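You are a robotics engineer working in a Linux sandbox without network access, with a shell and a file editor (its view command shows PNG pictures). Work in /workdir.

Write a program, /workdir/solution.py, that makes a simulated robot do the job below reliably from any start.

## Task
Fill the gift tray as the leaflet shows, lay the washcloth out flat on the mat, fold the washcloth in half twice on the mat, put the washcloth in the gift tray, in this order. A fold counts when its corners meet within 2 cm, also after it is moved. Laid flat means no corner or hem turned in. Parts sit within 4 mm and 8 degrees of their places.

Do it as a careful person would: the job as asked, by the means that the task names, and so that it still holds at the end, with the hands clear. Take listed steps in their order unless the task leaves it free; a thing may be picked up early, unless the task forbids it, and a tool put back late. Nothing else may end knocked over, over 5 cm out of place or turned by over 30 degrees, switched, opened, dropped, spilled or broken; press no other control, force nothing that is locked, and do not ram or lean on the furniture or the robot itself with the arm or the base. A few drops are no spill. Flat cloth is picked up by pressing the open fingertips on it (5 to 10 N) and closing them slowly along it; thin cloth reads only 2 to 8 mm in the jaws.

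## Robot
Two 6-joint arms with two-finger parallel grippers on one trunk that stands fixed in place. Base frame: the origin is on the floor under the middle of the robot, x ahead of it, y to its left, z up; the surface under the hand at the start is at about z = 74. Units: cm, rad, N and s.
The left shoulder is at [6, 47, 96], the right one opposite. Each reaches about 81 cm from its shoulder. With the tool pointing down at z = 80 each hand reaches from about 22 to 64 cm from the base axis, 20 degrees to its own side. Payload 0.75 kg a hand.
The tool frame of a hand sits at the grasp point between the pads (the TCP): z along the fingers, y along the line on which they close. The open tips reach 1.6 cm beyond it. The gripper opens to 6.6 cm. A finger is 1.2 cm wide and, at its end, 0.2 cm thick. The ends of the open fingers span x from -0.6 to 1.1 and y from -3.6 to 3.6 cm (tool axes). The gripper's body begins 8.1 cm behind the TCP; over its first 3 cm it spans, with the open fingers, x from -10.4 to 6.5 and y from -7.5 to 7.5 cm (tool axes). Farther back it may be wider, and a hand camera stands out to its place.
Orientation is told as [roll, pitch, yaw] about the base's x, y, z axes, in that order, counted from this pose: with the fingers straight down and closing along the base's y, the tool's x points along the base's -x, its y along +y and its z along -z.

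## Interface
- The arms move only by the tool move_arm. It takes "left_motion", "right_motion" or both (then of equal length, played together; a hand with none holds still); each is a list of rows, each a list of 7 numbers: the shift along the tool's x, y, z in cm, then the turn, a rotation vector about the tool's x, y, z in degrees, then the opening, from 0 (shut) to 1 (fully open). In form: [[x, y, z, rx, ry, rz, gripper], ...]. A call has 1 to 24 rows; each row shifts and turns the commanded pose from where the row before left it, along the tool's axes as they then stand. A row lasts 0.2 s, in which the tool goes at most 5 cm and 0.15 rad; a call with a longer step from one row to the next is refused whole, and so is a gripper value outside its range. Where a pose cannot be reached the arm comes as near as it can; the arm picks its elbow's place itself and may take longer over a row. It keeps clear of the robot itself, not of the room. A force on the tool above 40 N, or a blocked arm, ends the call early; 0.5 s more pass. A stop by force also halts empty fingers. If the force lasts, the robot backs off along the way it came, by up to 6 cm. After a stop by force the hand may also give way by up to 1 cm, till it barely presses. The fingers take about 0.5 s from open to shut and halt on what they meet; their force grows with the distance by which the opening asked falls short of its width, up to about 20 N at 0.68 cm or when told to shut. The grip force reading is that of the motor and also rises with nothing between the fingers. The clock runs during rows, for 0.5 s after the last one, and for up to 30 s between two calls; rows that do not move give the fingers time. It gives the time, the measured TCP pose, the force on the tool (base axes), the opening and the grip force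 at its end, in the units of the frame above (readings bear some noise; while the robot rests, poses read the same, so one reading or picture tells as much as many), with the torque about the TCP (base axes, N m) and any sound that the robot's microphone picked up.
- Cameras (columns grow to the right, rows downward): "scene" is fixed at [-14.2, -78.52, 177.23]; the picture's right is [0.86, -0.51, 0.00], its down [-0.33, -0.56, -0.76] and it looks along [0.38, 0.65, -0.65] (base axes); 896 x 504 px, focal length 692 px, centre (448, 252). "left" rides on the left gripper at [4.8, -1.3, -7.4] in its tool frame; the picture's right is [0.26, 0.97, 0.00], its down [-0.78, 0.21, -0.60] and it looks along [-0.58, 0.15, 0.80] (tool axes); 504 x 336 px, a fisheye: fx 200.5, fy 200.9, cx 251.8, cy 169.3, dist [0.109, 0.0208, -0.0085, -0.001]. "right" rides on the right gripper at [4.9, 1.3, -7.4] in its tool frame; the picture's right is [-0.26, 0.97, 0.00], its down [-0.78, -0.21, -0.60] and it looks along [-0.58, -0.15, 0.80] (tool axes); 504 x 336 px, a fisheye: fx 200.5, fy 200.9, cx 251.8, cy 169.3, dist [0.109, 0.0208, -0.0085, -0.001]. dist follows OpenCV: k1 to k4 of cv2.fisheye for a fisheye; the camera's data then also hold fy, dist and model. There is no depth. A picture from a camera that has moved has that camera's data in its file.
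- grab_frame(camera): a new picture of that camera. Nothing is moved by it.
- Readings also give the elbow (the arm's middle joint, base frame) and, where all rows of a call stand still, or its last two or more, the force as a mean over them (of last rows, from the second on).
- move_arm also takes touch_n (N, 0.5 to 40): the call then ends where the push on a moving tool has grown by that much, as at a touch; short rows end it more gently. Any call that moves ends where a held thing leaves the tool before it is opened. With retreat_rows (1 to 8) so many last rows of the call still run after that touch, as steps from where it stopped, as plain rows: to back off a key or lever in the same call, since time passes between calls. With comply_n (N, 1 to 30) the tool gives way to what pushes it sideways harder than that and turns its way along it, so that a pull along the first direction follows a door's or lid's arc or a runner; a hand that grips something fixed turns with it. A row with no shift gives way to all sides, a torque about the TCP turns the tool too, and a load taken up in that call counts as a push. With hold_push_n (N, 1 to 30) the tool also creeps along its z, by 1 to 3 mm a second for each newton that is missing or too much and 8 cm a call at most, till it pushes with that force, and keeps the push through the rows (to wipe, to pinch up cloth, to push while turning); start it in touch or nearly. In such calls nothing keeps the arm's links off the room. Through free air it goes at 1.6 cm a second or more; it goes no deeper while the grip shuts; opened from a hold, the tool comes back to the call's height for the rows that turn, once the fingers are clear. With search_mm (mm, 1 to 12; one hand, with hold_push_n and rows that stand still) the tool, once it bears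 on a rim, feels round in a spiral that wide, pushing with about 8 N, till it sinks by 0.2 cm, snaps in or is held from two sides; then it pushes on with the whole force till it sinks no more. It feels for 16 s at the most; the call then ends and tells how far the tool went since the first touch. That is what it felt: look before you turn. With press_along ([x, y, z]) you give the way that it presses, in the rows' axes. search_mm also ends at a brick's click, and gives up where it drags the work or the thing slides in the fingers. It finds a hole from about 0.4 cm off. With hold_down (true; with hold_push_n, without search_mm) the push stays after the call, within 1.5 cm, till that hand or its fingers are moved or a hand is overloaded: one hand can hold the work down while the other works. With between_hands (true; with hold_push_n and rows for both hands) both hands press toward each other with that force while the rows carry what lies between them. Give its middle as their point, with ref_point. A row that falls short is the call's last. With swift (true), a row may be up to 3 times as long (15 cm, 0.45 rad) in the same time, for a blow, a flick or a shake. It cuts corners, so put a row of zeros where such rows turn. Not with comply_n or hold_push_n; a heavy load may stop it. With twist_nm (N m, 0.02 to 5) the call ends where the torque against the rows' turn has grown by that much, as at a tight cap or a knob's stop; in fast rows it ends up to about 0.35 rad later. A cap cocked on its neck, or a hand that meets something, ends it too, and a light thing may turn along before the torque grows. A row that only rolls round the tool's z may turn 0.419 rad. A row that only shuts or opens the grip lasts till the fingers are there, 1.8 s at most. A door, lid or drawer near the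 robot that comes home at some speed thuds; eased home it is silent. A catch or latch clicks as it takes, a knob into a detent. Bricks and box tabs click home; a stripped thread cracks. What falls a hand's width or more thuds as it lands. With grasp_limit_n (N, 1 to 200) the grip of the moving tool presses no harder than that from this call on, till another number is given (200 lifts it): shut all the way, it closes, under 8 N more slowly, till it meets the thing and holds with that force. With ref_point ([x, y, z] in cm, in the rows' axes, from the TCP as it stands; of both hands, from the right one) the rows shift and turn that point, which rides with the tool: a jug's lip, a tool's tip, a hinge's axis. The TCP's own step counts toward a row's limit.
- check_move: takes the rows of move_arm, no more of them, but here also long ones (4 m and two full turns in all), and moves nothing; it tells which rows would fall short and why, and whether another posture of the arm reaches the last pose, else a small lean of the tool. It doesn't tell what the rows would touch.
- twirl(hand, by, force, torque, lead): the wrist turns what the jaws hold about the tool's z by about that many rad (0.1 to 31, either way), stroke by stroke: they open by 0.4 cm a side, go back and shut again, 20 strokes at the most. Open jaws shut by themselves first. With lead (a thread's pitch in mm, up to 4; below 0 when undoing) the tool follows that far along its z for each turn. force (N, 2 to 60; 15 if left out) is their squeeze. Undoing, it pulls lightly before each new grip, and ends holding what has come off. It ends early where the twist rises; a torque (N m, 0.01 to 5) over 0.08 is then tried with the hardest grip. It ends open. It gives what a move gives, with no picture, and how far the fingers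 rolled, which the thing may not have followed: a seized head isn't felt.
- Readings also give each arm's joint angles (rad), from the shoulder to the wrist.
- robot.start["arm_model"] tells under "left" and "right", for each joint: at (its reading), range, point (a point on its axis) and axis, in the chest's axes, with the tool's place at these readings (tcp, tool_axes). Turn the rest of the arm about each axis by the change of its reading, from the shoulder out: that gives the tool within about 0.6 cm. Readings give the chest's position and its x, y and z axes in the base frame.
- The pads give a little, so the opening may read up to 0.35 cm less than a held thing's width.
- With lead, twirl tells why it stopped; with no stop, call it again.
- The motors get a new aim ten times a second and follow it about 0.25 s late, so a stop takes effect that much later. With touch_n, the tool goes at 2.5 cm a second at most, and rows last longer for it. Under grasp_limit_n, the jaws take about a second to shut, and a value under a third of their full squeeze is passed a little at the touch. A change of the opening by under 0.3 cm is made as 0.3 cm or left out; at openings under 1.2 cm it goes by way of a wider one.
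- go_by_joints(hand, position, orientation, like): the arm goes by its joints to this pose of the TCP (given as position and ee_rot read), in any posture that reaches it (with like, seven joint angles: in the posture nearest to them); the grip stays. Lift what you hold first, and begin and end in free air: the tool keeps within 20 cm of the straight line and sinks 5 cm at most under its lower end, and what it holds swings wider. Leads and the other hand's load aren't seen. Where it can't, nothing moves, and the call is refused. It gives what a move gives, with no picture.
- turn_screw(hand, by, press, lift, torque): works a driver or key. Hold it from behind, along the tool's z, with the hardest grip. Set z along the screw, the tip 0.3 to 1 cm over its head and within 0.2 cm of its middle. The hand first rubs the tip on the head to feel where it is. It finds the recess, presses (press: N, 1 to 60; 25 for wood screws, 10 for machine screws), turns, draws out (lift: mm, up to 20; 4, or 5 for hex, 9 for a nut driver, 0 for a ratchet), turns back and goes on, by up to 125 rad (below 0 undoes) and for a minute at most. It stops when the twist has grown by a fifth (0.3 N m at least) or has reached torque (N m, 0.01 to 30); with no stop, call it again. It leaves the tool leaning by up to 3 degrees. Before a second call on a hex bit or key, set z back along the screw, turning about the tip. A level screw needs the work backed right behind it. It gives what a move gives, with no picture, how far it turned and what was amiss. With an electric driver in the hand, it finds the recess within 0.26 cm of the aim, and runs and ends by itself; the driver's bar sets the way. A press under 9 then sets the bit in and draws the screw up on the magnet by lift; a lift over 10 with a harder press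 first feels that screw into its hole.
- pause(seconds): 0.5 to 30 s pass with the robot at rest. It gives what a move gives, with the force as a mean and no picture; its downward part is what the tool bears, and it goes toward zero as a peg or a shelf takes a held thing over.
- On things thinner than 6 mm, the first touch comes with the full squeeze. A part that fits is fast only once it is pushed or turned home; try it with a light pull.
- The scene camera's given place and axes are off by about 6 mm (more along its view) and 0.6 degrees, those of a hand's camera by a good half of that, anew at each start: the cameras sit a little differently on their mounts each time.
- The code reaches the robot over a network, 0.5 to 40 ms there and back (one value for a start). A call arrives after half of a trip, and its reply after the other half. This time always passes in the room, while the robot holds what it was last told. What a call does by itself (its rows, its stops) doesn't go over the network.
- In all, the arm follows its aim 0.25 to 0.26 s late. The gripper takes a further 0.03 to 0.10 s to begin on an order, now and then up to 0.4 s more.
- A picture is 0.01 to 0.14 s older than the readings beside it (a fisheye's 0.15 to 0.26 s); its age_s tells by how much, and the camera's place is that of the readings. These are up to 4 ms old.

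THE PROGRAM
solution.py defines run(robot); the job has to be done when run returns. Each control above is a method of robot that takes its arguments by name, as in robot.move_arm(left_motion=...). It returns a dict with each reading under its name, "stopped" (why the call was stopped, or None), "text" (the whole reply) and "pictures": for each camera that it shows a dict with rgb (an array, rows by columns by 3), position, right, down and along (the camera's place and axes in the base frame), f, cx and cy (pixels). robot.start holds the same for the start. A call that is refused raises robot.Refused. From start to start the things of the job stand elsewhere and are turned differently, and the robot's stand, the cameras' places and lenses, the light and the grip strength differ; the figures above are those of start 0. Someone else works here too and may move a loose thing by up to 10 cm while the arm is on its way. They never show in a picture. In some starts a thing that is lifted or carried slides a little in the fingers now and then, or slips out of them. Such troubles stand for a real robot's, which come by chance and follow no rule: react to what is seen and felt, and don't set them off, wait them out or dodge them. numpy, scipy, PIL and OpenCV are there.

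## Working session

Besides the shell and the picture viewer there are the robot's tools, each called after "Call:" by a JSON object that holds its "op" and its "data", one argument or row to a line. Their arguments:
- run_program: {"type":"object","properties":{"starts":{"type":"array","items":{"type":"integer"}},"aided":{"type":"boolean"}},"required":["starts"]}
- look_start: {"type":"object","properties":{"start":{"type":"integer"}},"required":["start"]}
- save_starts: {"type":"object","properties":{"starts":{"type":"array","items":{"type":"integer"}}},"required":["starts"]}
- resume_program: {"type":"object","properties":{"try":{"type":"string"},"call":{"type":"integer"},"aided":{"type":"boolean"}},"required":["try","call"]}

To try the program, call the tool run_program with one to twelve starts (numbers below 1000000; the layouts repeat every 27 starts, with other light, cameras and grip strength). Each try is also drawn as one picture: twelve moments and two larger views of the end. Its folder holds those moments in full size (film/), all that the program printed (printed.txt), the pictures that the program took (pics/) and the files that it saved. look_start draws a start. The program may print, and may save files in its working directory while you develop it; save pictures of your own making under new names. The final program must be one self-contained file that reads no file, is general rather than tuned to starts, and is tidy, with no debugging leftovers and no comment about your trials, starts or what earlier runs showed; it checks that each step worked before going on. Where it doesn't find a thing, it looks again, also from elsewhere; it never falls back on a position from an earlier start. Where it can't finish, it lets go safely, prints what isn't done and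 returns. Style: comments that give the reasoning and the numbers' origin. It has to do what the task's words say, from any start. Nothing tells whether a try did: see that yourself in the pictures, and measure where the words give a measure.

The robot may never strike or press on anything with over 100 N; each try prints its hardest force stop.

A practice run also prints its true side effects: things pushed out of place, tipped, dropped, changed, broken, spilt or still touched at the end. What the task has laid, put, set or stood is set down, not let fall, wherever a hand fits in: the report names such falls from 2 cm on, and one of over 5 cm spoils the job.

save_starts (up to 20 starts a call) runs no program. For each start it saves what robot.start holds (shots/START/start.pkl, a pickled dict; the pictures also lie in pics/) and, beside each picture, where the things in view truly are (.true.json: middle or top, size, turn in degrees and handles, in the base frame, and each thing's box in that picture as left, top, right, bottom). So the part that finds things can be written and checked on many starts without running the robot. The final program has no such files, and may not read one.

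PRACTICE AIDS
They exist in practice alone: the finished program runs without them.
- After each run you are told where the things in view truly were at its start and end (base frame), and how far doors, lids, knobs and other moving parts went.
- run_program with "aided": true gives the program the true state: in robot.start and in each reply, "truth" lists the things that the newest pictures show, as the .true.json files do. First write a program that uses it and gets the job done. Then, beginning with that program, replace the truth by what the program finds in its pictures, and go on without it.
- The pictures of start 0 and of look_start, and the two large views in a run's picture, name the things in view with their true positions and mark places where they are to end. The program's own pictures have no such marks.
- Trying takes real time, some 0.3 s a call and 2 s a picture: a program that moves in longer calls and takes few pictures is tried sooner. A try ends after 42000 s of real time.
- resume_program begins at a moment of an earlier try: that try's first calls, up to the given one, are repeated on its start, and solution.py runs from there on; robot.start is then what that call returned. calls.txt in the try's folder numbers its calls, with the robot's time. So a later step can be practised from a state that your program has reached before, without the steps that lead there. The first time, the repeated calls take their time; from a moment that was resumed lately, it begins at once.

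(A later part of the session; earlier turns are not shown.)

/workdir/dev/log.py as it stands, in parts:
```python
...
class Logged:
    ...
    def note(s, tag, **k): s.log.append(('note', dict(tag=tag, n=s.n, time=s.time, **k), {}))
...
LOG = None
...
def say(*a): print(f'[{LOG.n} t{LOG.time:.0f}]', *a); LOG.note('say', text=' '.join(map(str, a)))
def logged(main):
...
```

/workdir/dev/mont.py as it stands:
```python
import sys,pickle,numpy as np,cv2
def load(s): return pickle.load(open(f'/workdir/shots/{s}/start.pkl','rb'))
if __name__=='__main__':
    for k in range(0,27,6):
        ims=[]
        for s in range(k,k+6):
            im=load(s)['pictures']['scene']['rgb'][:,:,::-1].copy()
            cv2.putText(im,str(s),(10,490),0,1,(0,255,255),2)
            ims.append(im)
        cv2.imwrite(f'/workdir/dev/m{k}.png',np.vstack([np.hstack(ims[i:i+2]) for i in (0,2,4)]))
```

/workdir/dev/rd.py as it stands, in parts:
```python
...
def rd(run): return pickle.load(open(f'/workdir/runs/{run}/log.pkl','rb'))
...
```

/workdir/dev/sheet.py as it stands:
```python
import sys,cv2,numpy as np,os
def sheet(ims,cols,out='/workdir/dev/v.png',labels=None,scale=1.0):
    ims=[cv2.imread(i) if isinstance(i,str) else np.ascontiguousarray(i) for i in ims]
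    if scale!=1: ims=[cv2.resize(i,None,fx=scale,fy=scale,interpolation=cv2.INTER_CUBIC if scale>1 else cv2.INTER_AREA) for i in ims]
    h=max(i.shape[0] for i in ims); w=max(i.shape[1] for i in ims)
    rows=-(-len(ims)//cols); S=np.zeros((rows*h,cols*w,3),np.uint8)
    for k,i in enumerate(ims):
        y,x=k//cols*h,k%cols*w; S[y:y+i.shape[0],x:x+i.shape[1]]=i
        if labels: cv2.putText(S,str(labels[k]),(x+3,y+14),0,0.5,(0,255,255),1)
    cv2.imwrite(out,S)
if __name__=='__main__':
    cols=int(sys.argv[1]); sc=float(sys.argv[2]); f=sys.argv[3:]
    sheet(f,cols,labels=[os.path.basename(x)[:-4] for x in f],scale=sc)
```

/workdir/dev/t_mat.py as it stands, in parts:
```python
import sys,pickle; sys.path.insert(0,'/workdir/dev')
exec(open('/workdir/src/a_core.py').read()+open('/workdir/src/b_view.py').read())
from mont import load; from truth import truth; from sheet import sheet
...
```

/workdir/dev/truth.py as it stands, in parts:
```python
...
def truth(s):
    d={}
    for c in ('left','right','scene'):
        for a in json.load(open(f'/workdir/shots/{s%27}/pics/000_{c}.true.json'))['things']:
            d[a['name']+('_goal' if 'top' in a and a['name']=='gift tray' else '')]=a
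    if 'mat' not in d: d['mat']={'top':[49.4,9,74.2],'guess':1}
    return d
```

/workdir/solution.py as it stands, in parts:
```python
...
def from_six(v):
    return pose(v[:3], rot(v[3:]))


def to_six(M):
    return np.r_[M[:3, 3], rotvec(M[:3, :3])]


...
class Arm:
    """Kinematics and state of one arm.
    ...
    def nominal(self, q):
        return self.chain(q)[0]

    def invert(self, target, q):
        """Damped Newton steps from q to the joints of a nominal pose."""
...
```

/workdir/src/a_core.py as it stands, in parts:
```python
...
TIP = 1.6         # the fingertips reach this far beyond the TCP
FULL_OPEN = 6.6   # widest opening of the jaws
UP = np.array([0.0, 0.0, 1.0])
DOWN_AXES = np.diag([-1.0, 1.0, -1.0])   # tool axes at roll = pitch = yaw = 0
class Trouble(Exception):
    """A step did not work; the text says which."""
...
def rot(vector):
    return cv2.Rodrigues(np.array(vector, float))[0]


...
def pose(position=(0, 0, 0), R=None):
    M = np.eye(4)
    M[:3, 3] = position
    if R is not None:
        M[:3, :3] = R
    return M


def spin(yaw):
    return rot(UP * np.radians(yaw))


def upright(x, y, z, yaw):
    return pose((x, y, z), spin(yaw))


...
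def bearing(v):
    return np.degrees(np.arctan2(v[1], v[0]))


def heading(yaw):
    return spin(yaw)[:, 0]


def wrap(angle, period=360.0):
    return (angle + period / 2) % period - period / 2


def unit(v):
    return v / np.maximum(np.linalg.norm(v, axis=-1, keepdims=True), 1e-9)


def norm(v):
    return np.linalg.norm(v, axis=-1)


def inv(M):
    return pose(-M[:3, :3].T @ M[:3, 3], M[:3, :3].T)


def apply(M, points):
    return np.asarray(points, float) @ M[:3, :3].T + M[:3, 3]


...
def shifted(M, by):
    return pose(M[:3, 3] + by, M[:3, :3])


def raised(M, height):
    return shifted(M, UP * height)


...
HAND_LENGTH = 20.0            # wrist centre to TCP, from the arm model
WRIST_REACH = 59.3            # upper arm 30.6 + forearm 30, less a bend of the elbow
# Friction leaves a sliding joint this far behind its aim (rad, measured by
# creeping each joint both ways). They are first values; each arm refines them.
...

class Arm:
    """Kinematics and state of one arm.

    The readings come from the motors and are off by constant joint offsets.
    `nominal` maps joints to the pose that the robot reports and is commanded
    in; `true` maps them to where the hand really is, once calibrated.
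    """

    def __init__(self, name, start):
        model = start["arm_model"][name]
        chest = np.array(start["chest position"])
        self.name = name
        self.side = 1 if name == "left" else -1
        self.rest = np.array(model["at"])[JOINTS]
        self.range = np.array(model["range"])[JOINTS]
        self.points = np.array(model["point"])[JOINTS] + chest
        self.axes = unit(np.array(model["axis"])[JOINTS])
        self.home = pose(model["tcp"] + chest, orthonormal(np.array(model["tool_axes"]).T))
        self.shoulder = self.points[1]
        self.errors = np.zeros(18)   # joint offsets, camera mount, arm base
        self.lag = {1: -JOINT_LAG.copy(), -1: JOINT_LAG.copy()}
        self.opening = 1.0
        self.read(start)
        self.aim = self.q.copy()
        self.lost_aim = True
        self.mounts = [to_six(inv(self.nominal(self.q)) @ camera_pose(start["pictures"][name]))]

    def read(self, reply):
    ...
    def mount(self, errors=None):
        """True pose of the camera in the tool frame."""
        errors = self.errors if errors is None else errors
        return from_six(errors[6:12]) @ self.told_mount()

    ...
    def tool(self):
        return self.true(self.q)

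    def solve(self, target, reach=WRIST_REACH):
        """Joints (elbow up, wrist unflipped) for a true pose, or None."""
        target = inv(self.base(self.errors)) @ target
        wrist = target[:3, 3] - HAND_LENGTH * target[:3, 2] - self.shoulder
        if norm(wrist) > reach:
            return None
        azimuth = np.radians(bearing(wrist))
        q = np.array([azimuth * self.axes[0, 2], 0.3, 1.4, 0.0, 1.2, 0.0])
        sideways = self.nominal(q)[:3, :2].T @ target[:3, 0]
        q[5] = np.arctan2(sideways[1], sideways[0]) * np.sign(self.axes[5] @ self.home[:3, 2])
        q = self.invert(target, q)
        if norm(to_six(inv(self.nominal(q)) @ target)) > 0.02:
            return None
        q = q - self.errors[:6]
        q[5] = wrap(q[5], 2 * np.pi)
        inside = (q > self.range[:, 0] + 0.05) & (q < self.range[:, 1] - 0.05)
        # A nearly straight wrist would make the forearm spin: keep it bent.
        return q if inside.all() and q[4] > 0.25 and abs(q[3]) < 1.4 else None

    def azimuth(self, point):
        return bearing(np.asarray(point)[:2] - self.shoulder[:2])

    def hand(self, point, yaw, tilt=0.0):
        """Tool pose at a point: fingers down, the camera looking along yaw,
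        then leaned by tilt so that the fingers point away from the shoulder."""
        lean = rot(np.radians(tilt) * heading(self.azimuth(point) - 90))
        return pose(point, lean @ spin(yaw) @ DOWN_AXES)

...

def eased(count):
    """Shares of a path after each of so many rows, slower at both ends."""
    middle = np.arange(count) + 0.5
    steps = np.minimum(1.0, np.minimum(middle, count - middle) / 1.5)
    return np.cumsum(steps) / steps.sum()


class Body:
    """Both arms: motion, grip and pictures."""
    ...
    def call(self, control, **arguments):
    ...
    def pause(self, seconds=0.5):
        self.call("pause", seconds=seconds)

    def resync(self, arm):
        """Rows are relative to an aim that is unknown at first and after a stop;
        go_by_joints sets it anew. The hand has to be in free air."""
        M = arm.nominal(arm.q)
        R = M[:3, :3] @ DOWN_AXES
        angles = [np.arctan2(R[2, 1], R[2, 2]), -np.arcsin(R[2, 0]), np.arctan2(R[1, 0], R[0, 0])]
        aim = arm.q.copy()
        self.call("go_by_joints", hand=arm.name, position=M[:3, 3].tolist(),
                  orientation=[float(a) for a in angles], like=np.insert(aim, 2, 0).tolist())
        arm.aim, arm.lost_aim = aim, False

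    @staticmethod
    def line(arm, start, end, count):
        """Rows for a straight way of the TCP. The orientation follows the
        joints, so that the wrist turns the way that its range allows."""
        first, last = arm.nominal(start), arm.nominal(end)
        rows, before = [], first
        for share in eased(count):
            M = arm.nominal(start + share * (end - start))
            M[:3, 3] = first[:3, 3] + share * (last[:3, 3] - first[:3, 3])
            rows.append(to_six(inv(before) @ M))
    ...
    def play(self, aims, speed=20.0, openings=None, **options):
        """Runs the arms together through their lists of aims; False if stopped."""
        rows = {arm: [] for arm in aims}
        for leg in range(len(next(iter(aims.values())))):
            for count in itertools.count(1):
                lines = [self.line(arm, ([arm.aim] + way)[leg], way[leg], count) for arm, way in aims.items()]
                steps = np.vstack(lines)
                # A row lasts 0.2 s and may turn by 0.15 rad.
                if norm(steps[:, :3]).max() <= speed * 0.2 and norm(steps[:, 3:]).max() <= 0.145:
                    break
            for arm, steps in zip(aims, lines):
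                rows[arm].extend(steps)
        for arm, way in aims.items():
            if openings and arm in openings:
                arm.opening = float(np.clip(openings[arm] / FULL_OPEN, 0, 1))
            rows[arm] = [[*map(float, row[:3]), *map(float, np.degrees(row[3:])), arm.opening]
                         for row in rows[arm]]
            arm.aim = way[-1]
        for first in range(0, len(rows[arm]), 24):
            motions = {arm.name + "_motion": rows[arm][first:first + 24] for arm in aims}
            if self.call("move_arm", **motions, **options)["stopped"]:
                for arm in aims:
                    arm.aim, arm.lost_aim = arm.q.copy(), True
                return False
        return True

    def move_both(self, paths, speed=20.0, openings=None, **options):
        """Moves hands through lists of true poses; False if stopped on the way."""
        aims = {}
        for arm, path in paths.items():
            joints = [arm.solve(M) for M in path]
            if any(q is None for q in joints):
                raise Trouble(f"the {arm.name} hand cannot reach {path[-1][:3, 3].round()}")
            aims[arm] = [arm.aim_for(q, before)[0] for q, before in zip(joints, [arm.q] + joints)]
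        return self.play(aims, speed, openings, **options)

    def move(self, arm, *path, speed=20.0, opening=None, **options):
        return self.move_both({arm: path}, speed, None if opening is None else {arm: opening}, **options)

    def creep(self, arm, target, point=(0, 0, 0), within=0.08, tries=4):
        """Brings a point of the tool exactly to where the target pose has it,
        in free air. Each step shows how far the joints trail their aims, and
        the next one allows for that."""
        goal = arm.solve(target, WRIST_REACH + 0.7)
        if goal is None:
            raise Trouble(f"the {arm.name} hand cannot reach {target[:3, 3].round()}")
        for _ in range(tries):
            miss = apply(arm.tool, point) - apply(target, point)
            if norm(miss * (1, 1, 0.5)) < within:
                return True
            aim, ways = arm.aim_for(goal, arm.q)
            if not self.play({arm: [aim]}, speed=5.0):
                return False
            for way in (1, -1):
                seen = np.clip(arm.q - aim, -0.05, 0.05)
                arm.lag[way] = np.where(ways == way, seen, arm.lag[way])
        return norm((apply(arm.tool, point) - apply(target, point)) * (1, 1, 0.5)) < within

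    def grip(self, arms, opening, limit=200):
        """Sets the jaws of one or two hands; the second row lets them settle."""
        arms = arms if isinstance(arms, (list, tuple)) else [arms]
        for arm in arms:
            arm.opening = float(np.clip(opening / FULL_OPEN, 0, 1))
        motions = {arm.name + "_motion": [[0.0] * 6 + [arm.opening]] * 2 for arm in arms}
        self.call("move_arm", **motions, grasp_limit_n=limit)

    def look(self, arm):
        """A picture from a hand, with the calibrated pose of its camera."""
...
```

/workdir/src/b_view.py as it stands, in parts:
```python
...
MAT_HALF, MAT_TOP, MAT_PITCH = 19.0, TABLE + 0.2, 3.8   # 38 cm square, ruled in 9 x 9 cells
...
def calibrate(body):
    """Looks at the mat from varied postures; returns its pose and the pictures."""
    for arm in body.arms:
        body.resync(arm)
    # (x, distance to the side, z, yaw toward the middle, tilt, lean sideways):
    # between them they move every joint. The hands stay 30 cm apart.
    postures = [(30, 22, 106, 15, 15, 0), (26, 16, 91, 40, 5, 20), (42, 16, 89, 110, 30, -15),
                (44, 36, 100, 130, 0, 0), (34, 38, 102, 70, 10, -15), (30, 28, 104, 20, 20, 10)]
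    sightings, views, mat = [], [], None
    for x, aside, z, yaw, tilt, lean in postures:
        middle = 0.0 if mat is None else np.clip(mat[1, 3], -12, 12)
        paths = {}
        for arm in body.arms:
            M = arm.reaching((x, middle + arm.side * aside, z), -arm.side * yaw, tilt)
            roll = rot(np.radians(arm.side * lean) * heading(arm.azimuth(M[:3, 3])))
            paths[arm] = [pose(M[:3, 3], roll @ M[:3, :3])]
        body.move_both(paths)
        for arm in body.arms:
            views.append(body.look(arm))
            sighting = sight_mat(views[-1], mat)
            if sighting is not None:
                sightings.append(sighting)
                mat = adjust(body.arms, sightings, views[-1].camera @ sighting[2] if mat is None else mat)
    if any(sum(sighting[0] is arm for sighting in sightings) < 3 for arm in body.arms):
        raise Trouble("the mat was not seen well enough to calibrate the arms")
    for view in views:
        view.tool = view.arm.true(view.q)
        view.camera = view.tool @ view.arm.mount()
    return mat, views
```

View /workdir/dev/v.png

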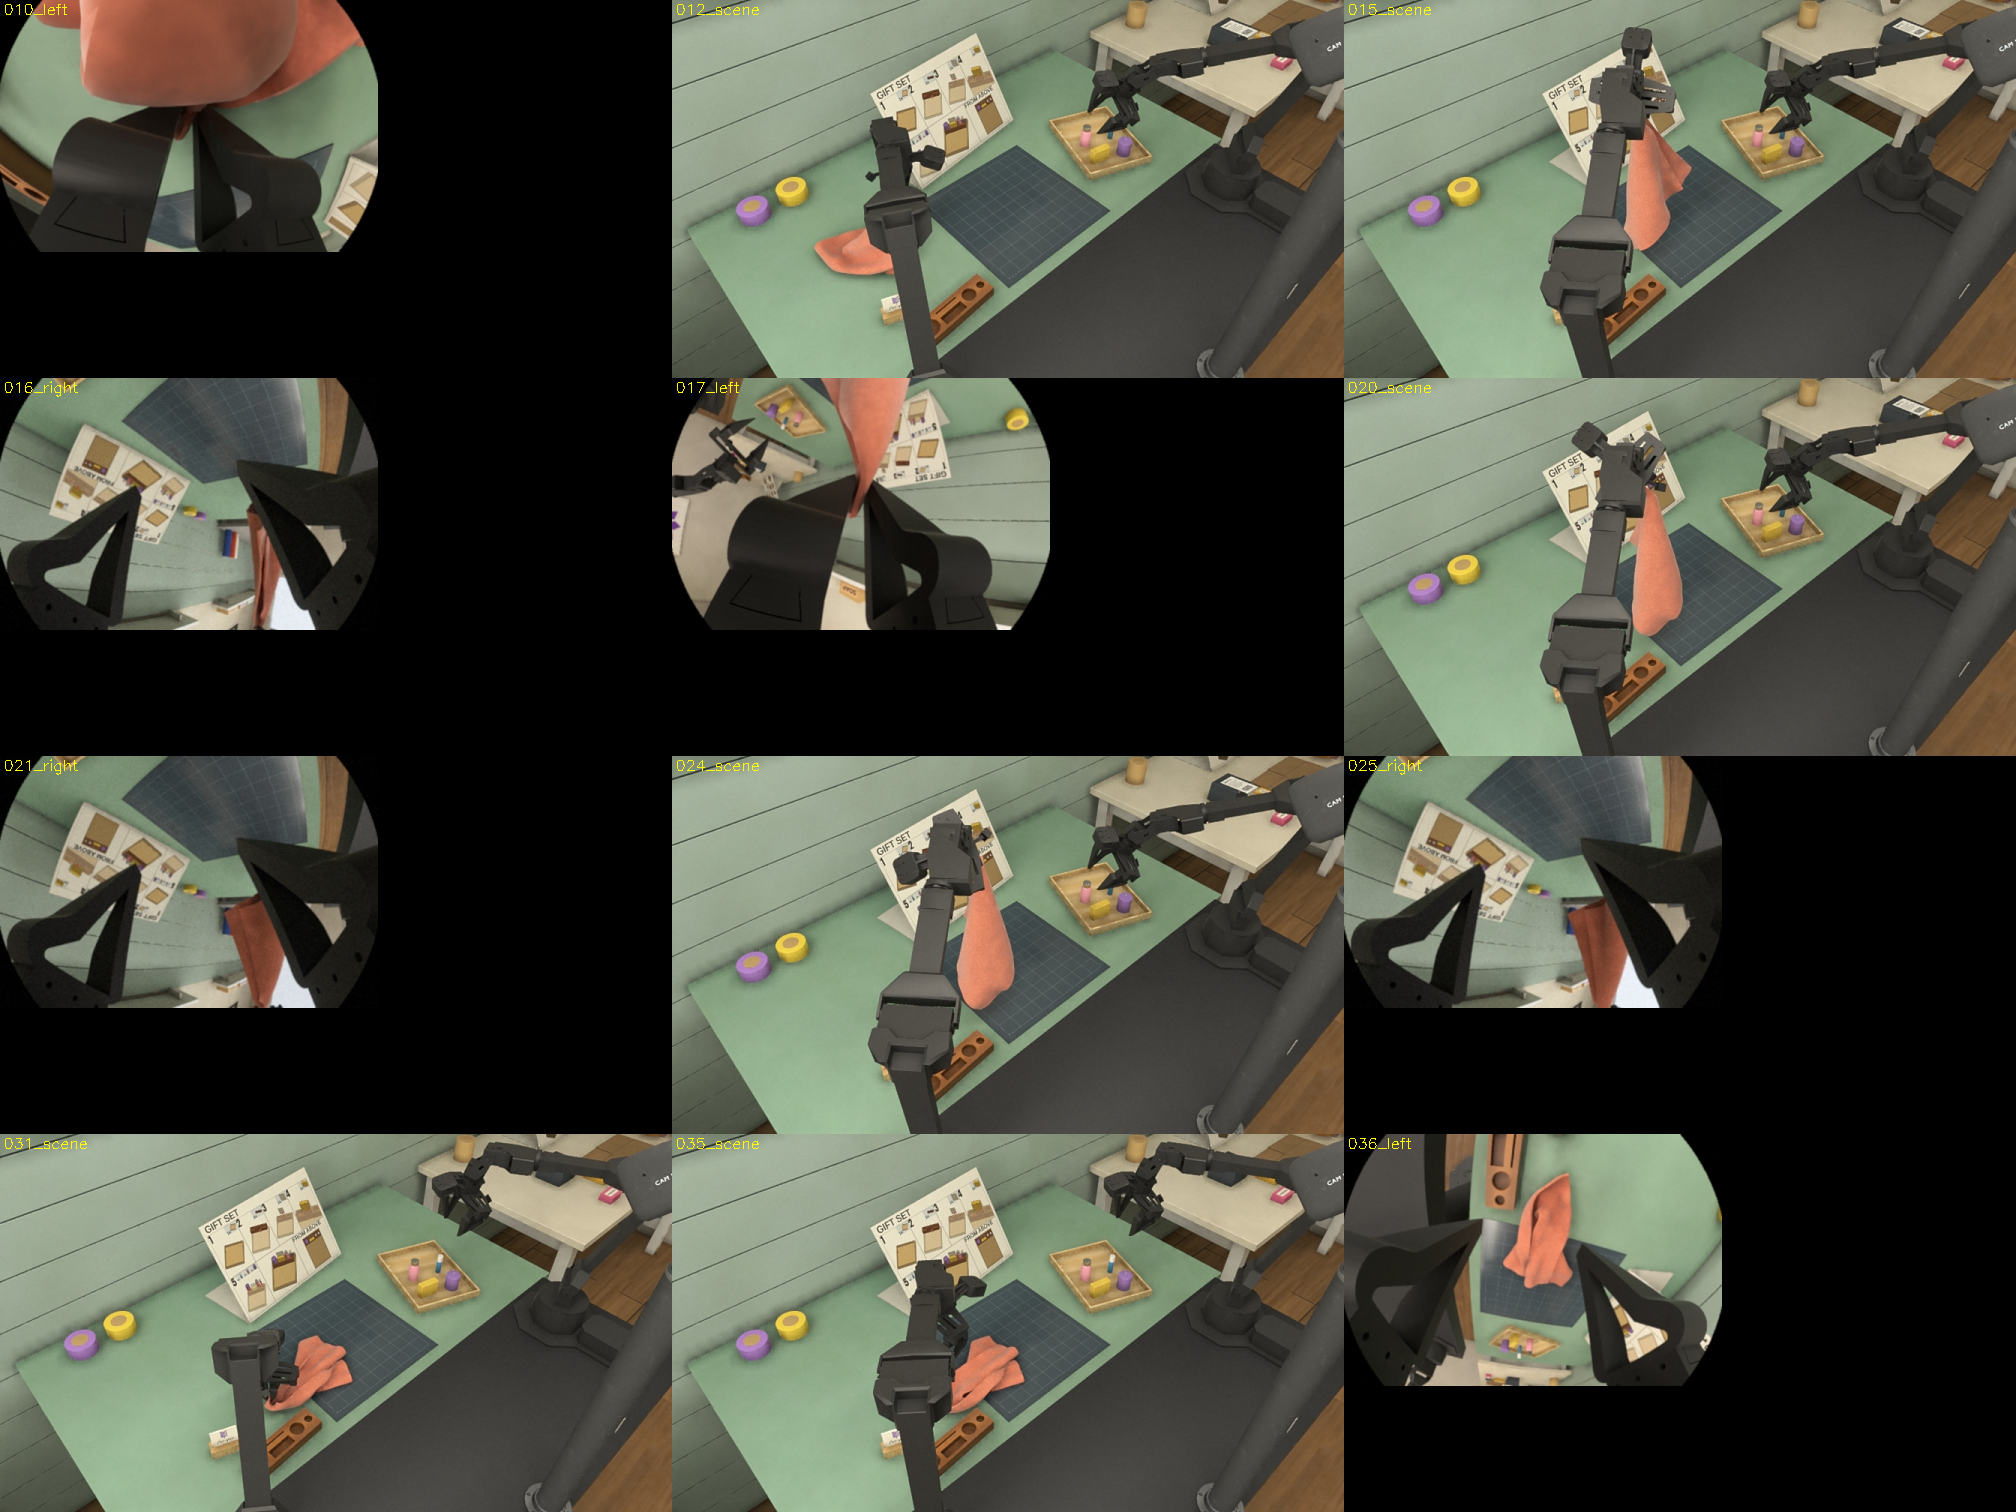

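```bash
cd /workdir; python - <<'EOF'
s=open('src/a_core.py').read()
old=s[s.index("# Friction leaves a sliding joint"):s.index("class Arm:")]
new='''# Friction and gravity leave each joint this far from its aim (rad) after a move
# up (1) or down (-1) its range. They are first values; each arm refines them.
JOINT_LAG = {1: (-0.006, 0.002, 0.0, -0.005, -0.004, -0.008), -1: (0.006, 0.022, 0.02, 0.005, 0.006, 0.008)}


'''
s=s.replace(old,new)
s=s.replace("self.lag = {1: -JOINT_LAG.copy(), -1: JOINT_LAG.copy()}","self.lag = {way: np.array(lag) for way, lag in JOINT_LAG.items()}")
s=s.replace('''        self.aim = self.q.copy()
        self.lost_aim = True
''','''        self.lose_aim()
''')
old=s[s.index("    def hand(self, point"):s.index("def eased(count)")]
new='''    def hand(self, point, yaw, tilt=0.0, lean=None, held=(0, 0, 0)):
        """Tool pose with its point `held` at a place: fingers down and the camera
        looking along yaw, then tilted so that the fingers point toward the
        direction lean (away from the shoulder, if none is given)."""
        lean = self.azimuth(point) if lean is None else lean
        R = rot(np.radians(tilt) * heading(lean - 90)) @ spin(yaw) @ DOWN_AXES
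        return pose(np.array(point) - R @ held, R)

    def reaching(self, point, yaw, tilt=0.0, lean=None, held=(0, 0, 0)):
        """As `hand`, tilted further where the arm would otherwise fall short."""
        for more in np.arange(tilt, 70, 2):
            M = self.hand(point, yaw, more, lean, held)
            if norm(M[:3, 3] - HAND_LENGTH * M[:3, 2] - self.shoulder) < WRIST_REACH - 2:
                break
        return M

    def lose_aim(self):
        """Rows count from the robot's aim, which is unknown at first and after a
        stop or a push. The next long free move shows it again."""
        self.aim, self.lost_aim = self.q - (self.lag[1] + self.lag[-1]) / 2, True

    def aim_for(self, q, q_from):
        """The aim that friction turns into the joints q, coming from q_from."""
        ways = [q - q_from > 0.002, q - q_from < -0.002]
        return q - np.select(ways, [self.lag[1], self.lag[-1]], self.q - self.aim)

    def learn(self, turned):
        """After a free move, joints that slid show their lag, or else the aim."""
        slid = np.abs(turned) > 0.03
        surplus = (self.q - self.aim - np.where(turned > 0, self.lag[1], self.lag[-1])) * slid
        if self.lost_aim or np.abs(surplus).max() > 0.04:
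            self.aim, self.lost_aim = self.aim + surplus, slid.sum() < 5
        else:
            for way in self.lag:
                self.lag[way] += 0.25 * surplus * (np.sign(turned) == way)


'''
s=s.replace(old,new)
old=s[s.index("    def resync(self, arm):"):s.index("    @staticmethod\n    def line")]
s=s.replace(old,'')
old=s[s.index("        for first in range(0, len(rows[arm]), 24):"):s.index("    def grip(self")]
new='''        for first in range(0, len(rows[arm]), 24):
            motions = {arm.name + "_motion": rows[arm][first:first + 24] for arm in aims}
            reply = self.call("move_arm", **motions, **options)
            if reply["stopped"] or "out of reach" in reply["text"]:
                for arm in aims:
                    arm.lose_aim()
                return False
        return True

    def move_both(self, paths, speed=20.0, openings=None, free=True, **options):
        """Moves hands through lists of true poses; False if stopped on the way.
        `free` says that nothing but a light load acts on the hands at the end."""
        aims, last_start = {}, {}
        for arm, path in paths.items():
            joints = [arm.solve(M, WRIST_REACH + 0.7) for M in path]
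            if any(q is None for q in joints):
                raise Trouble(f"the {arm.name} hand cannot reach {path[-1][:3, 3].round()}")
            aims[arm] = [arm.aim_for(q, before) for q, before in zip(joints, [arm.q] + joints)]
            last_start[arm] = ([arm.q] + joints)[-2]
        arrived = self.play(aims, speed, openings, **options)
        if arrived and free:
            for arm in paths:
                arm.learn(arm.q - last_start[arm])
        return arrived

    def move(self, arm, *path, speed=20.0, opening=None, **options):
        return self.move_both({arm: path}, speed, None if opening is None else {arm: opening}, **options)

    def creep(self, arm, target, point=(0, 0, 0), within=0.12, tries=3):
        """Corrects a pose in free air till a point of the tool is where the target
        has it. Every move scatters by about 1 mm, so less is a matter of luck."""
        def miss():
            return norm((apply(arm.tool, point) - apply(target, point)) * (1, 1, 0.5))

        for _ in range(tries):
            if miss() < within:
                break
            self.move(arm, target, speed=5.0)
        return miss()

    def push(self, arm, force, rows, opening=None, **options):
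        """Presses straight down with a force for so many rows; then, if an
        opening is given, the jaws go to it while the push lasts."""
        motion = [[0.0] * 6 + [arm.opening]] * rows
        if opening is not None:
            arm.opening = opening / FULL_OPEN
            motion += [[0.0] * 6 + [arm.opening]] * 2
        reply = self.call("move_arm", **{arm.name + "_motion": motion}, hold_push_n=force,
                          press_along=(-arm.tool[2, :3]).tolist(), **options)
        arm.lose_aim()
        return reply

'''
s=s.replace(old,new)
open('src/a_core.py','w').write(s)
s=open('src/b_view.py').read()
s=s.replace('''    for arm in body.arms:
        body.resync(arm)
''','')
open('src/b_view.py','w').write(s)
EOF
cat > dev/xc.py <<'EOF'
# ---- shared aided helpers ----
TIPS = np.array([0.4, 0, TIP])
LAYOUT = {(37.8,-21.3):0,(40.0,-38.2):1,(42.8,-43.3):2,(38.8,-28.6):3,(55.7,-30.6):4,(45.0,-24.3):5,(36.4,-34.5):6,(44.0,-43.5):7,(47.2,-35.2):8,(44.5,-37.8):9,(44.6,-36.6):10,(34.9,-35.0):11,(55.2,-41.1):12,(52.0,-37.7):13,(40.7,-28.6):14,(43.8,-26.4):15,(46.8,-44.6):16,(45.4,-29.7):17,(37.3,-45.2):18,(37.4,-45.6):19,(45.6,-44.9):20,(45.2,-51.8):21,(45.4,-45.3):22,(44.0,-23.1):23,(54.1,-34.1):24,(39.1,-32.8):25,(44.0,-46.5):26}
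def layout():
    c = LOG.truth['gift tray']['centre'][:2]
    return LAYOUT[min(LAYOUT, key=lambda k: norm(np.array(k) - c))]
def near(yaw, to, period=180): return to + wrap(yaw - to, period)
def viewing(arm, point, distance, yaw, tilt=0.0, ahead=8.0):
    point = np.array(point, float)
    for t in range(int(tilt), 80, 3):
        M = arm.hand(point, yaw, t)
        d = M[:3, :3] @ np.array([-np.sin(np.radians(ahead)), 0, np.cos(np.radians(ahead))])
        M[:3, 3] = point - distance * d - M[:3, :3] @ arm.mount()[:3, 3]
        if arm.solve(M) is not None: return M
    raise Trouble('no view')
def start_aided(robot):
    global G, MAT
    b = Body(robot); MAT, views = calibrate(b)
    LOG.note('cal', mat=MAT, errors={a.name: a.errors for a in b.arms}, mounts={a.name: a.mounts for a in b.arms})
    G = MAT @ inv(upright(*LOG.truth['mat']['top'], 0))
    return b
def scene(b, tag, show=True):
    if b.moved: b.pause()
    b.robot.grab_frame(camera='scene'); w = LOG.truth['washcloth']; LOG.note('scene', name=tag)
    C = apply(G, w['own_corners'])
    if show: say(tag, (C - MAT[:3, 3]).round(1).tolist(), w['lies_open'])
    return C
EOF
cat > dev/e4.py <<'EOF'
def pinch(b, arm, point, yaw, opening, force=6, z=0.6):
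    point = np.array([point[0], point[1], MAT_TOP + z])
    M = arm.reaching(point, yaw, 0, near(yaw, arm.azimuth(point)), TIPS)
    b.move(arm, raised(M, 7), opening=opening)
    b.move(arm, raised(M, 0.8), speed=12); b.creep(arm, raised(M, 0.8), TIPS, 0.3, 1)
    b.push(arm, force, 7); p = apply(arm.tool, TIPS); f = arm.force.copy()
    b.push(arm, force, 1, 0, grasp_limit_n=200)
    say('pinch', arm.name, 'off', p - point, 'F', f, 'then', apply(arm.tool, TIPS) - point, arm.force, 'w', arm.width, arm.squeeze)
    return M
def overview(b, centre, tag):
    L, R = b.arms
    b.move_both({a: [viewing(a, centre + [0, a.side * 6, 0], 38, a.azimuth(centre), 22)] for a in b.arms}, openings={L: 6.6, R: 6.6})
    b.look(L); b.look(R)
    return scene(b, tag)
def main(robot):
    b = start_aided(robot); L, R = b.arms; lay = layout()
    var = {1: 0, 2: 1, 13: 2, 16: 3, 18: 4, 20: 5, 22: 6, 26: 7, 4: 8, 24: 9}[lay]; say('variant', var)
    mx, my = MAT[:2, 3]; cx = min(mx, max(mx - 3, 39.4))
    centre = apply(G, LOG.truth['washcloth']['centre'])
    b.move_both({L: [viewing(L, centre, 30, L.azimuth(centre))], R: [R.reaching((32, -28, 105), 60, 20)]}); b.look(L)
    C = scene(b, 'heap'); k = 1 + int(norm(C[2] - centre) > norm(C[1] - centre) + 2)
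    out = unit((C[k] - centre) * [1, 1, 0]); az = L.azimuth(C[k])
    yaw = near(bearing(out) + (90 if var % 2 else 0), az)
    say('corner', k, 'out', bearing(out), 'yaw', yaw)
    M = pinch(b, L, C[k] - out * (1.5 if var % 2 else 2.0), yaw, 4.5)
    b.move(L, raised(M, 3), speed=8); b.look(L)
    top = np.array([31, 14, 116.5]); hy = near(yaw, -50, 360)
    b.move(L, L.reaching(M[:3, 3] + UP * 32, yaw, 10), L.hand(top, hy, 0, held=TIPS), speed=15)
    b.move(R, viewing(R, top - UP * 24, 40, R.azimuth(top), 48, 15))
    b.pause(1.0); b.look(L); b.look(R); C = scene(b, 'hang', False); grip = apply(L.tool, TIPS)
    say('hang in tool', apply(inv(L.tool @ pose(TIPS)), np.roll(C, -k, axis=0)).round(1).tolist(), 'w', L.width)
    j = max((k + 1) % 4, (k + 3) % 4, key=lambda i: norm((C[i] - grip)[:2]))
    to_r = R.azimuth(top) + 180
    hy += wrap(to_r - bearing(C[j] - grip)); hy = near(hy, L.azimuth(top), 360)
    b.move(L, L.hand(top, hy, 0, held=TIPS)); b.pause(1.5); b.look(L); b.look(R); C = scene(b, 'turned', False); grip = apply(L.tool, TIPS)
    say('turned', hy, (np.roll(C, -k, axis=0) - grip).round(1).tolist())
    other = C[(2 * k - j) % 4]; psi = bearing(grip - C[j]); psi = R.azimuth(C[j]) + np.clip(wrap(psi - R.azimuth(C[j])), -25, 25)
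    side = heading(psi + 90); gap = (other - C[j]) @ side
    shift = -np.sign(gap) * max(0, 2.0 - abs(gap) / 2)
    P = C[j] + heading(psi) * 2.2 + side * shift - UP * 0.3
    for tilt in range(60, 20, -3):
        T = R.hand(P, psi, tilt, psi, TIPS); pre = shifted(T, -7 * heading(psi))
        if R.solve(T) is not None and R.solve(pre) is not None: break
    b.move(R, pre, opening=4.0); b.look(R); b.move(R, T, speed=8); b.look(R); b.look(L); b.grip(R, 0); b.look(R)
    d = norm(apply(R.tool, TIPS) - apply(L.tool, TIPS)); C = scene(b, 'second', False)
    say('second tilt', tilt, 'gap', gap, 'w', R.width, 'd', d, 'corner in tool', apply(inv(R.tool @ pose(TIPS)), C[j]), 'miss', (R.tool - T)[:3, 3])
    d = min(d, 26.5)
    lyaw = near(-90, hy) if True else 0
    # the side of L's jaws that the taken edge leaves from has to face the right hand
    def sheet(x, y, h, dd=d):
        return {a: a.reaching((x, y + a.side * dd / 2, MAT_TOP + h), yw, 12, None, TIPS) for a, yw in ((L, lyaw), (R, 90))}
    def go(pts, speed): S = [sheet(*p) for p in pts]; return b.move_both({a: [s[a] for s in S] for a in b.arms}, speed)
    go([(34, 0, 40, d - 2), (cx + 8, my, 34)], 15); b.pause(1.0); b.look(L); b.look(R); scene(b, 'sheet'); say('w', L.width, R.width, L.force, R.force)
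    go([(cx + 17, my, 30.5)], 10); b.pause(0.8)
    go([(cx + 14, my, 26), (cx - 10, my, 3.5), (cx - 13.2, my, 1.0)], 12); scene(b, 'laid'); b.look(L); b.look(R)
    b.grip([L, R], 2.5); go([(cx - 14.5, my, 3, d + 2), (cx - 15, my, 12, d + 6)], 10)
    mid = np.array([cx, my, MAT_TOP]); C = overview(b, mid, 'flat')
    if LOG.truth['washcloth']['lies_open'] < 0.85: return
    # ---- fold 1
    c, w, across = [(1.5, 4.5, 0), (3, 3, 0), (0.5, 4, 0), (2.5, 4, 1), (1.0, 6, 0)][var % 5]
    mid = C.mean(0); idx = {(int(np.sign(p[0] - mid[0])), int(np.sign(p[1] - mid[1]))): i for i, p in enumerate(C)}
    paths = {}
    for a in b.arms:
        far, nr = C[idx[1, a.side]], C[idx[-1, a.side]]
        of, on = unit((far - mid) * [1, 1, 0]), unit((nr - mid) * [1, 1, 0])
        yaw = near(bearing(of) + (0 if across else 90), a.azimuth(far))
        if across and norm((far - a.shoulder)[:2]) > 56: yaw = near(bearing(of) + 45 * -a.side, a.azimuth(far))
        M = pinch(b, a, far - of * c, yaw, w); b.move(a, raised(M, 1.5), speed=8); b.look(a)
        reach = c if across else c + w / 2
        p0, p1 = far - of * c, nr - on * reach; p0[2] = p1[2] = MAT_TOP
        paths[a] = [a.reaching(p0 + s * (p1 - p0) + UP * h, yaw - a.side * 90 * min(1, s * 1.2), 0, None, TIPS) for s, h in ((0.15, 6), (0.35, 10.5), (0.55, 12), (0.8, 8), (1, 3), (1, 1.3))]
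    scene(b, 'picked')
    b.move_both(paths, 12); scene(b, 'over'); b.look(L); b.look(R); say('w', L.width, R.width)
    b.grip([L, R], 3); b.move_both({a: [shifted(a.tool, [-1, a.side, 2.5]), shifted(a.tool, [-1, a.side, 10])] for a in b.arms}, 10)
    C = overview(b, mid - [7, 0, 0], 'fold1'); say('gaps', [norm(C[idx[1, s]] - C[idx[-1, s]]).round(1) for s in (1, -1)])
    # ---- fold 2
    a = L if my > -5 else R
    c, w, along = [(1.0, 5, 7), (1.0, 5, 4.5), (2.0, 6, 6), (0.5, 4, 6)][var % 4]
    e0 = (C[idx[1, a.side]] + C[idx[-1, a.side]]) / 2; e1 = (C[idx[1, -a.side]] + C[idx[-1, -a.side]]) / 2
    u = unit((e1 - e0) * [1, 1, 0]); v = np.cross(u, UP) * -a.side
    p0, p1 = e0 + u * c + v * along, e1 - u * (c + w / 2) + v * along; p0[2] = p1[2] = MAT_TOP
    yaw = near(bearing(u) + 90, 0)
    o = R if a is L else L; b.move(o, o.reaching((30, o.side * 35, 100), -o.side * 60, 20))
    M = pinch(b, a, p0, yaw, w, 7, 1.0); b.move(a, raised(M, 2), speed=8); b.look(a)
    b.move(a, *[a.reaching(p0 + s * (p1 - p0) + UP * h, yaw, 0, None, TIPS) for s, h in ((0.15, 6), (0.35, 10.5), (0.55, 12))], speed=12); scene(b, 'mid2'); b.look(o)
    b.move(a, *[a.reaching(p0 + s * (p1 - p0) + UP * h, yaw, 0, None, TIPS) for s, h in ((0.8, 8.5), (1, 4), (1, 2.2))], speed=12); scene(b, 'over2'); b.look(a)
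    b.grip(a, 3.5); b.move(a, shifted(a.tool, u + UP * 2.5), shifted(a.tool, u + UP * 10), speed=10)
    mid = e1 - u * 7 + v * 7.5; C = overview(b, mid, 'fold2'); say('spread', max(norm(p - q) for p in C for q in C))
    # ---- carry
    b.move(L, L.reaching((30, 35, 100), -60, 20))
    if var % 3 == 0: out = unit(u - v); p = C.mean(0) - out * 2.0
    elif var % 3 == 1: out = -v; p = C.mean(0) - u * 4 + v * 1.5
    else: out = -u; p = (e0 + e1) / 2 + u * 2.0 + v * 7.5
    yaw = near(bearing(out) + 90, R.azimuth(p))
    M = pinch(b, R, p, yaw, 6, 8, 1.6); b.move(R, raised(M, 2), speed=8); b.look(R); p[2] = MAT_TOP
    def at(s, h): return R.reaching(p + out * s + UP * h, yaw, 0, None, TIPS)
    b.move(R, at(-8, 10), at(-12, 24), speed=12); scene(b, 'lifted'); b.look(L)
    b.move(R, at(-16, 19), at(-3, 5), at(-2, 1.5), speed=10); b.grip(R, 5); b.move(R, at(-1, 12), speed=10)
    C = overview(b, mid, 'carried'); say('spread', max(norm(p - q) for p in C for q in C))
run = logged(main)
EOF
cat src/a_core.py src/b_view.py dev/log.py dev/xc.py dev/e4.py > solution.py; python -c "import solution"
```

```text
(no output)
```

```bash
cd /workdir; cat > dev/mock.py <<'EOF'
"""Kinematics-only stand-in for the robot: catches exceptions and reach problems offline."""
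import sys; sys.path.insert(0,'/workdir/dev')
import numpy as np
from mont import load; from truth import truth
from scipy.spatial.transform import Rotation as Rot
class Mock:
    class Refused(Exception): pass
    def __init__(s,S,n):
        s.S=S; s.start=dict(load(n%27)); t=truth(n); s.tr=[dict(a,name=k.replace('_goal','')) for k,a in t.items()]; s.start['truth']=s.tr
        s.arms={h:S.Arm(h,s.start) for h in ('left','right')}; s.cmd={h:a.nominal(a.q) for h,a in s.arms.items()}; s.t=0; s.w={h:6.6 for h in s.arms}; s.hook=None; s.held={}
    def reply(s):
        r=dict(stopped=None,text='',time=s.t,truth=s.tr,pictures={})
        for h,a in s.arms.items():
            M=a.nominal(a.q); r[h+'_position']=M[:3,3].tolist(); r[h+'_ee_rot']=Rot.from_matrix(M[:3,:3]@s.S.DOWN_AXES).as_euler('xyz').tolist()
            r[h+'_joint angles']=np.insert(a.q,2,0).tolist(); r[h+'_contact_force']=[0,0,0]; r[h+'_gripper_width']=max(s.w[h],s.held.get(h,0.4)); r[h+'_gripper_force']=10
        return r
    def move_arm(s,left_motion=None,right_motion=None,**k):
        for h,rows in (('left',left_motion),('right',right_motion)):
            if rows is None: continue
            assert 1<=len(rows)<=24; a=s.arms[h]; n=len(rows)
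            for r in rows:
                assert np.linalg.norm(r[:3])<=5 and np.linalg.norm(np.radians(r[3:6]))<=0.15 or np.allclose(r[3:5],0),r
                s.cmd[h]=s.cmd[h]@s.S.from_six(np.r_[r[:3],np.radians(r[3:6])]); a.q=a.invert(s.cmd[h],a.q); s.w[h]=r[6]*6.6
                e=np.linalg.norm(s.S.to_six(s.S.inv(a.nominal(a.q))@s.cmd[h]))
                if e>0.1 or (a.q<a.range[:,0]).any() or (a.q>a.range[:,1]).any() or abs(a.q[3])>1.5 or a.q[4]<0.12: print('   !!',h,s.cmd[h][:3,3].round(),'e',round(e,2),a.q.round(2))
        s.t+=0.2*n+0.5; return s.reply()
    def pause(s,seconds): s.t+=seconds+0.5; return s.reply()
    def grab_frame(s,camera):
        if s.hook: s.hook(s)
        return dict(stopped=None,text='',truth=s.tr,pictures={})
EOF
cat > /tmp/a.py <<'EOF'
import sys; sys.path[:0]=['/workdir','/workdir/dev']
import solution as S, numpy as np, os; os.chdir('/tmp')
from mock import Mock
S.Body.look=lambda s,a:None
S.calibrate=lambda b:(S.upright(*S.LOG.truth['mat']['top'],0),[])
S.JOINT_LAG={1:[0.]*6,-1:[0.]*6}
osc=S.scene
def sc(b,tag,show=True):
    w=[a for a in b.robot.r.tr if a['name']=='washcloth'][0]; m=S.MAT[:3,3].copy(); m[0]=min(m[0],max(m[0]-3,39.4))
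    if tag in('hang','turned'):
        g=S.apply(b.left.tool,S.TIPS); w['own_corners']=[g+[-3,-10,-25],g,g+[3,-11,-25],g+[0,0,-41]]
    if tag=='flat': w['own_corners']=[m+p for p in ([-15,-15,0],[15,-15,0],[15,15,0],[-15,15,0])]; w['lies_open']=1
    if tag=='fold1': w['own_corners']=[m+p for p in ([-15,-15,0],[-15,-15,0],[-15,15,0],[-15,15,0])]
    if tag=='fold2': w['own_corners']=[m+[-15,-15 if m[1]>-5 else 15,0]]*4
    return osc(b,tag,False)
S.scene=sc; S.say=lambda *a:None
for n in (1,2,13,16,18,20,22,26,4,24):
    print('==',n); S.run(Mock(S,n))
EOF
python /tmp/a.py 2>&1 | cut -c1-170 | tail -70
```

```text
    try: main(LOG)
         ~~~~^^^^^
  File "/workdir/solution.py", line 790, in main
    b.move(L, L.reaching(M[:3, 3] + UP * 32, yaw, 10), L.hand(top, hy, 0, held=TIPS), speed=15)
    ~~~~~~^^^^^^^^^^^^^^^^^^^^^^^^^^^^^^^^^^^^^^^^^^^^^^^^^^^^^^^^^^^^^^^^^^^^^^^^^^^^^^^^^^^^^
  File "/workdir/solution.py", line 348, in move
    return self.move_both({arm: path}, speed, None if opening is None else {arm: opening}, **options)
           ~~~~~~~~~~~~~~^^^^^^^^^^^^^^^^^^^^^^^^^^^^^^^^^^^^^^^^^^^^^^^^^^^^^^^^^^^^^^^^^^^^^^^^^^^^
  File "/workdir/solution.py", line 338, in move_both
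    raise Trouble(f"the {arm.name} hand cannot reach {path[-1][:3, 3].round()}")
solution.Trouble: the left hand cannot reach [ 31.  14. 118.]
Traceback (most recent call last):
  File "/workdir/solution.py", line 729, in run
    try: main(LOG)
         ~~~~^^^^^
  File "/workdir/solution.py", line 817, in main
    go([(cx + 14, my, 26), (cx - 10, my, 3.5), (cx - 13.2, my, 1.0)], 12); scene(b, 'laid'); b.look(L); b.look(R)
    ~~^^^^^^^^^^^^^^^^^^^^^^^^^^^^^^^^^^^^^^^^^^^^^^^^^^^^^^^^^^^^^^^^^^^
  File "/workdir/solution.py", line 814, in go
    def go(pts, speed): S = [sheet(*p) for p in pts]; return b.move_both({a: [s[a] for s in S] for a in b.arms}, speed)
                                                             ~~~~~~~~~~~^^^^^^^^^^^^^^^^^^^^^^^^^^^^^^^^^^^^^^^^^^^^^^^
  File "/workdir/solution.py", line 338, in move_both
    raise Trouble(f"the {arm.name} hand cannot reach {path[-1][:3, 3].round()}")
solution.Trouble: the right hand cannot reach [ 26. -24.  77.]
Traceback (most recent call last):
  File "/workdir/solution.py", line 729, in run
    try: main(LOG)
         ~~~~^^^^^
  File "/workdir/solution.py", line 790, in main
    b.move(L, L.reaching(M[:3, 3] + UP * 32, yaw, 10), L.hand(top, hy, 0, held=TIPS), speed=15)
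    ~~~~~~^^^^^^^^^^^^^^^^^^^^^^^^^^^^^^^^^^^^^^^^^^^^^^^^^^^^^^^^^^^^^^^^^^^^^^^^^^^^^^^^^^^^^
  File "/workdir/solution.py", line 348, in move
    return self.move_both({arm: path}, speed, None if opening is None else {arm: opening}, **options)
           ~~~~~~~~~~~~~~^^^^^^^^^^^^^^^^^^^^^^^^^^^^^^^^^^^^^^^^^^^^^^^^^^^^^^^^^^^^^^^^^^^^^^^^^^^^
  File "/workdir/solution.py", line 338, in move_both
    raise Trouble(f"the {arm.name} hand cannot reach {path[-1][:3, 3].round()}")
solution.Trouble: the left hand cannot reach [ 31.  14. 118.]
Traceback (most recent call last):
  File "/workdir/solution.py", line 729, in run
    try: main(LOG)
         ~~~~^^^^^
  File "/workdir/solution.py", line 790, in main
    b.move(L, L.reaching(M[:3, 3] + UP * 32, yaw, 10), L.hand(top, hy, 0, held=TIPS), speed=15)
    ~~~~~~^^^^^^^^^^^^^^^^^^^^^^^^^^^^^^^^^^^^^^^^^^^^^^^^^^^^^^^^^^^^^^^^^^^^^^^^^^^^^^^^^^^^^
  File "/workdir/solution.py", line 348, in move
    return self.move_both({arm: path}, speed, None if opening is None else {arm: opening}, **options)
           ~~~~~~~~~~~~~~^^^^^^^^^^^^^^^^^^^^^^^^^^^^^^^^^^^^^^^^^^^^^^^^^^^^^^^^^^^^^^^^^^^^^^^^^^^^
  File "/workdir/solution.py", line 338, in move_both
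    raise Trouble(f"the {arm.name} hand cannot reach {path[-1][:3, 3].round()}")
solution.Trouble: the left hand cannot reach [ 31.  14. 118.]
== 1
sim 124.29999999999997 real 1 cpu 1
== 2
sim 10.6 real 0 cpu 1
== 13
sim 124.7 real 1 cpu 2
== 16
sim 11.0 real 0 cpu 2
== 18
sim 11.4 real 0 cpu 2
== 20
sim 10.4 real 0 cpu 2
== 22
sim 37.09999999999999 real 0 cpu 3
== 26
sim 10.4 real 0 cpu 3
== 4
sim 128.79999999999998 real 1 cpu 3
== 24
sim 11.0 real 0 cpu 3
```

```bash
cd /workdir; cat > /tmp/b.py <<'EOF'
exec(open('/workdir/dev/rd.py').read())
from mont import load
a=Arm('left',load(0)); print(a.range.T, a.axes, a.points, a.rest)
for z in (75,80,90,100,110,116,120):
  for t in (0,15,30,45,60):
    ok=[r for r in range(10,82) if a.solve(a.hand((6+r,47,z),0,t)) is not None]
    print(z,t,(ok[0],ok[-1],len(ok)) if ok else None,end=' | ')
  print()
print([y for y in range(-180,180,10) if a.solve(a.hand((45,47,80),y,0)) is None])
print([y for y in range(-180,180,10) if a.solve(a.hand((65,47,80),y,30)) is None])
EOF
python /tmp/b.py
```

```text
[[-3.05 -1.82  0.03 -3.05 -1.83 -3.05]
 [ 3.05  1.22  3.11  3.05  2.2   3.05]] [[ 0.    0.   -1.  ]
 [ 0.53  0.85  0.  ]
 [ 0.53  0.85  0.  ]
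 [-0.83  0.52  0.19]
 [ 0.53  0.85 -0.  ]
 [ 0.02 -0.01  1.  ]] [[  6.    46.99  91.2 ]
 [  6.    46.99  96.  ]
 [ 14.24  41.79 124.99]
 [ 30.86  31.33 121.19]
 [ 39.16  26.09 119.29]
 [ 38.96  26.2  108.82]] [0.56 0.13 1.63 0.   1.4  0.56]
75 0 (20, 59, 40) | 75 15 (39, 64, 26) | 75 30 (56, 68, 13) | 75 45 (70, 71, 2) | 75 60 None | 
80 0 (10, 59, 50) | 80 15 (29, 64, 36) | 80 30 (52, 69, 18) | 80 45 (68, 72, 5) | 80 60 None | 
90 0 (10, 57, 48) | 90 15 (10, 62, 53) | 90 30 (10, 68, 59) | 90 45 (17, 72, 17) | 90 60 (75, 76, 2) | 
100 0 (10, 54, 45) | 100 15 (10, 59, 50) | 100 30 (10, 65, 56) | 100 45 (15, 70, 56) | 100 60 (18, 74, 15) | 
110 0 (10, 48, 39) | 110 15 (10, 54, 45) | 110 30 (10, 60, 51) | 110 45 (15, 66, 52) | 110 60 (18, 71, 54) | 
116 0 (10, 43, 34) | 116 15 (10, 49, 40) | 116 30 (10, 56, 47) | 116 45 (15, 62, 48) | 116 60 (18, 68, 51) | 
120 0 (12, 38, 27) | 120 15 (10, 45, 36) | 120 30 (10, 52, 43) | 120 45 (15, 59, 45) | 120 60 (18, 65, 48) | 
[-180]
[-180]
```

```bash
cd /workdir; sed -i 's/q\[4\] > 0.25 and/q[4] > 0.15 and/' src/a_core.py; sed -i 's/top = np.array(\[31, 14, 116.5\])/top = np.array([30, 17, 116.5])/; s/MAT_TOP + h), yw, 12, None/MAT_TOP + h), yw, min(25, h), None/; s/hy = near(hy, L.azimuth(top), 360)/hy = L.azimuth(top) + np.clip(wrap(hy - L.azimuth(top)), -165, 165)/' dev/e4.py; cat src/a_core.py src/b_view.py dev/log.py dev/xc.py dev/e4.py > solution.py; python /tmp/a.py 2>&1 | cut -c1-170 | grep -v '\^\|File' | tail -50
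```

```text
== 1
sim 124.49999999999997 real 1 cpu 1
== 2
sim 123.7 real 1 cpu 2
== 13
sim 124.89999999999999 real 1 cpu 3
== 16
sim 124.39999999999998 real 1 cpu 4
== 18
sim 125.1 real 1 cpu 4
== 20
sim 123.69999999999999 real 1 cpu 5
== 22
sim 125.4 real 1 cpu 6
== 26
sim 123.69999999999997 real 1 cpu 7
== 4
sim 128.59999999999997 real 1 cpu 7
== 24
sim 128.2 real 1 cpu 8
```

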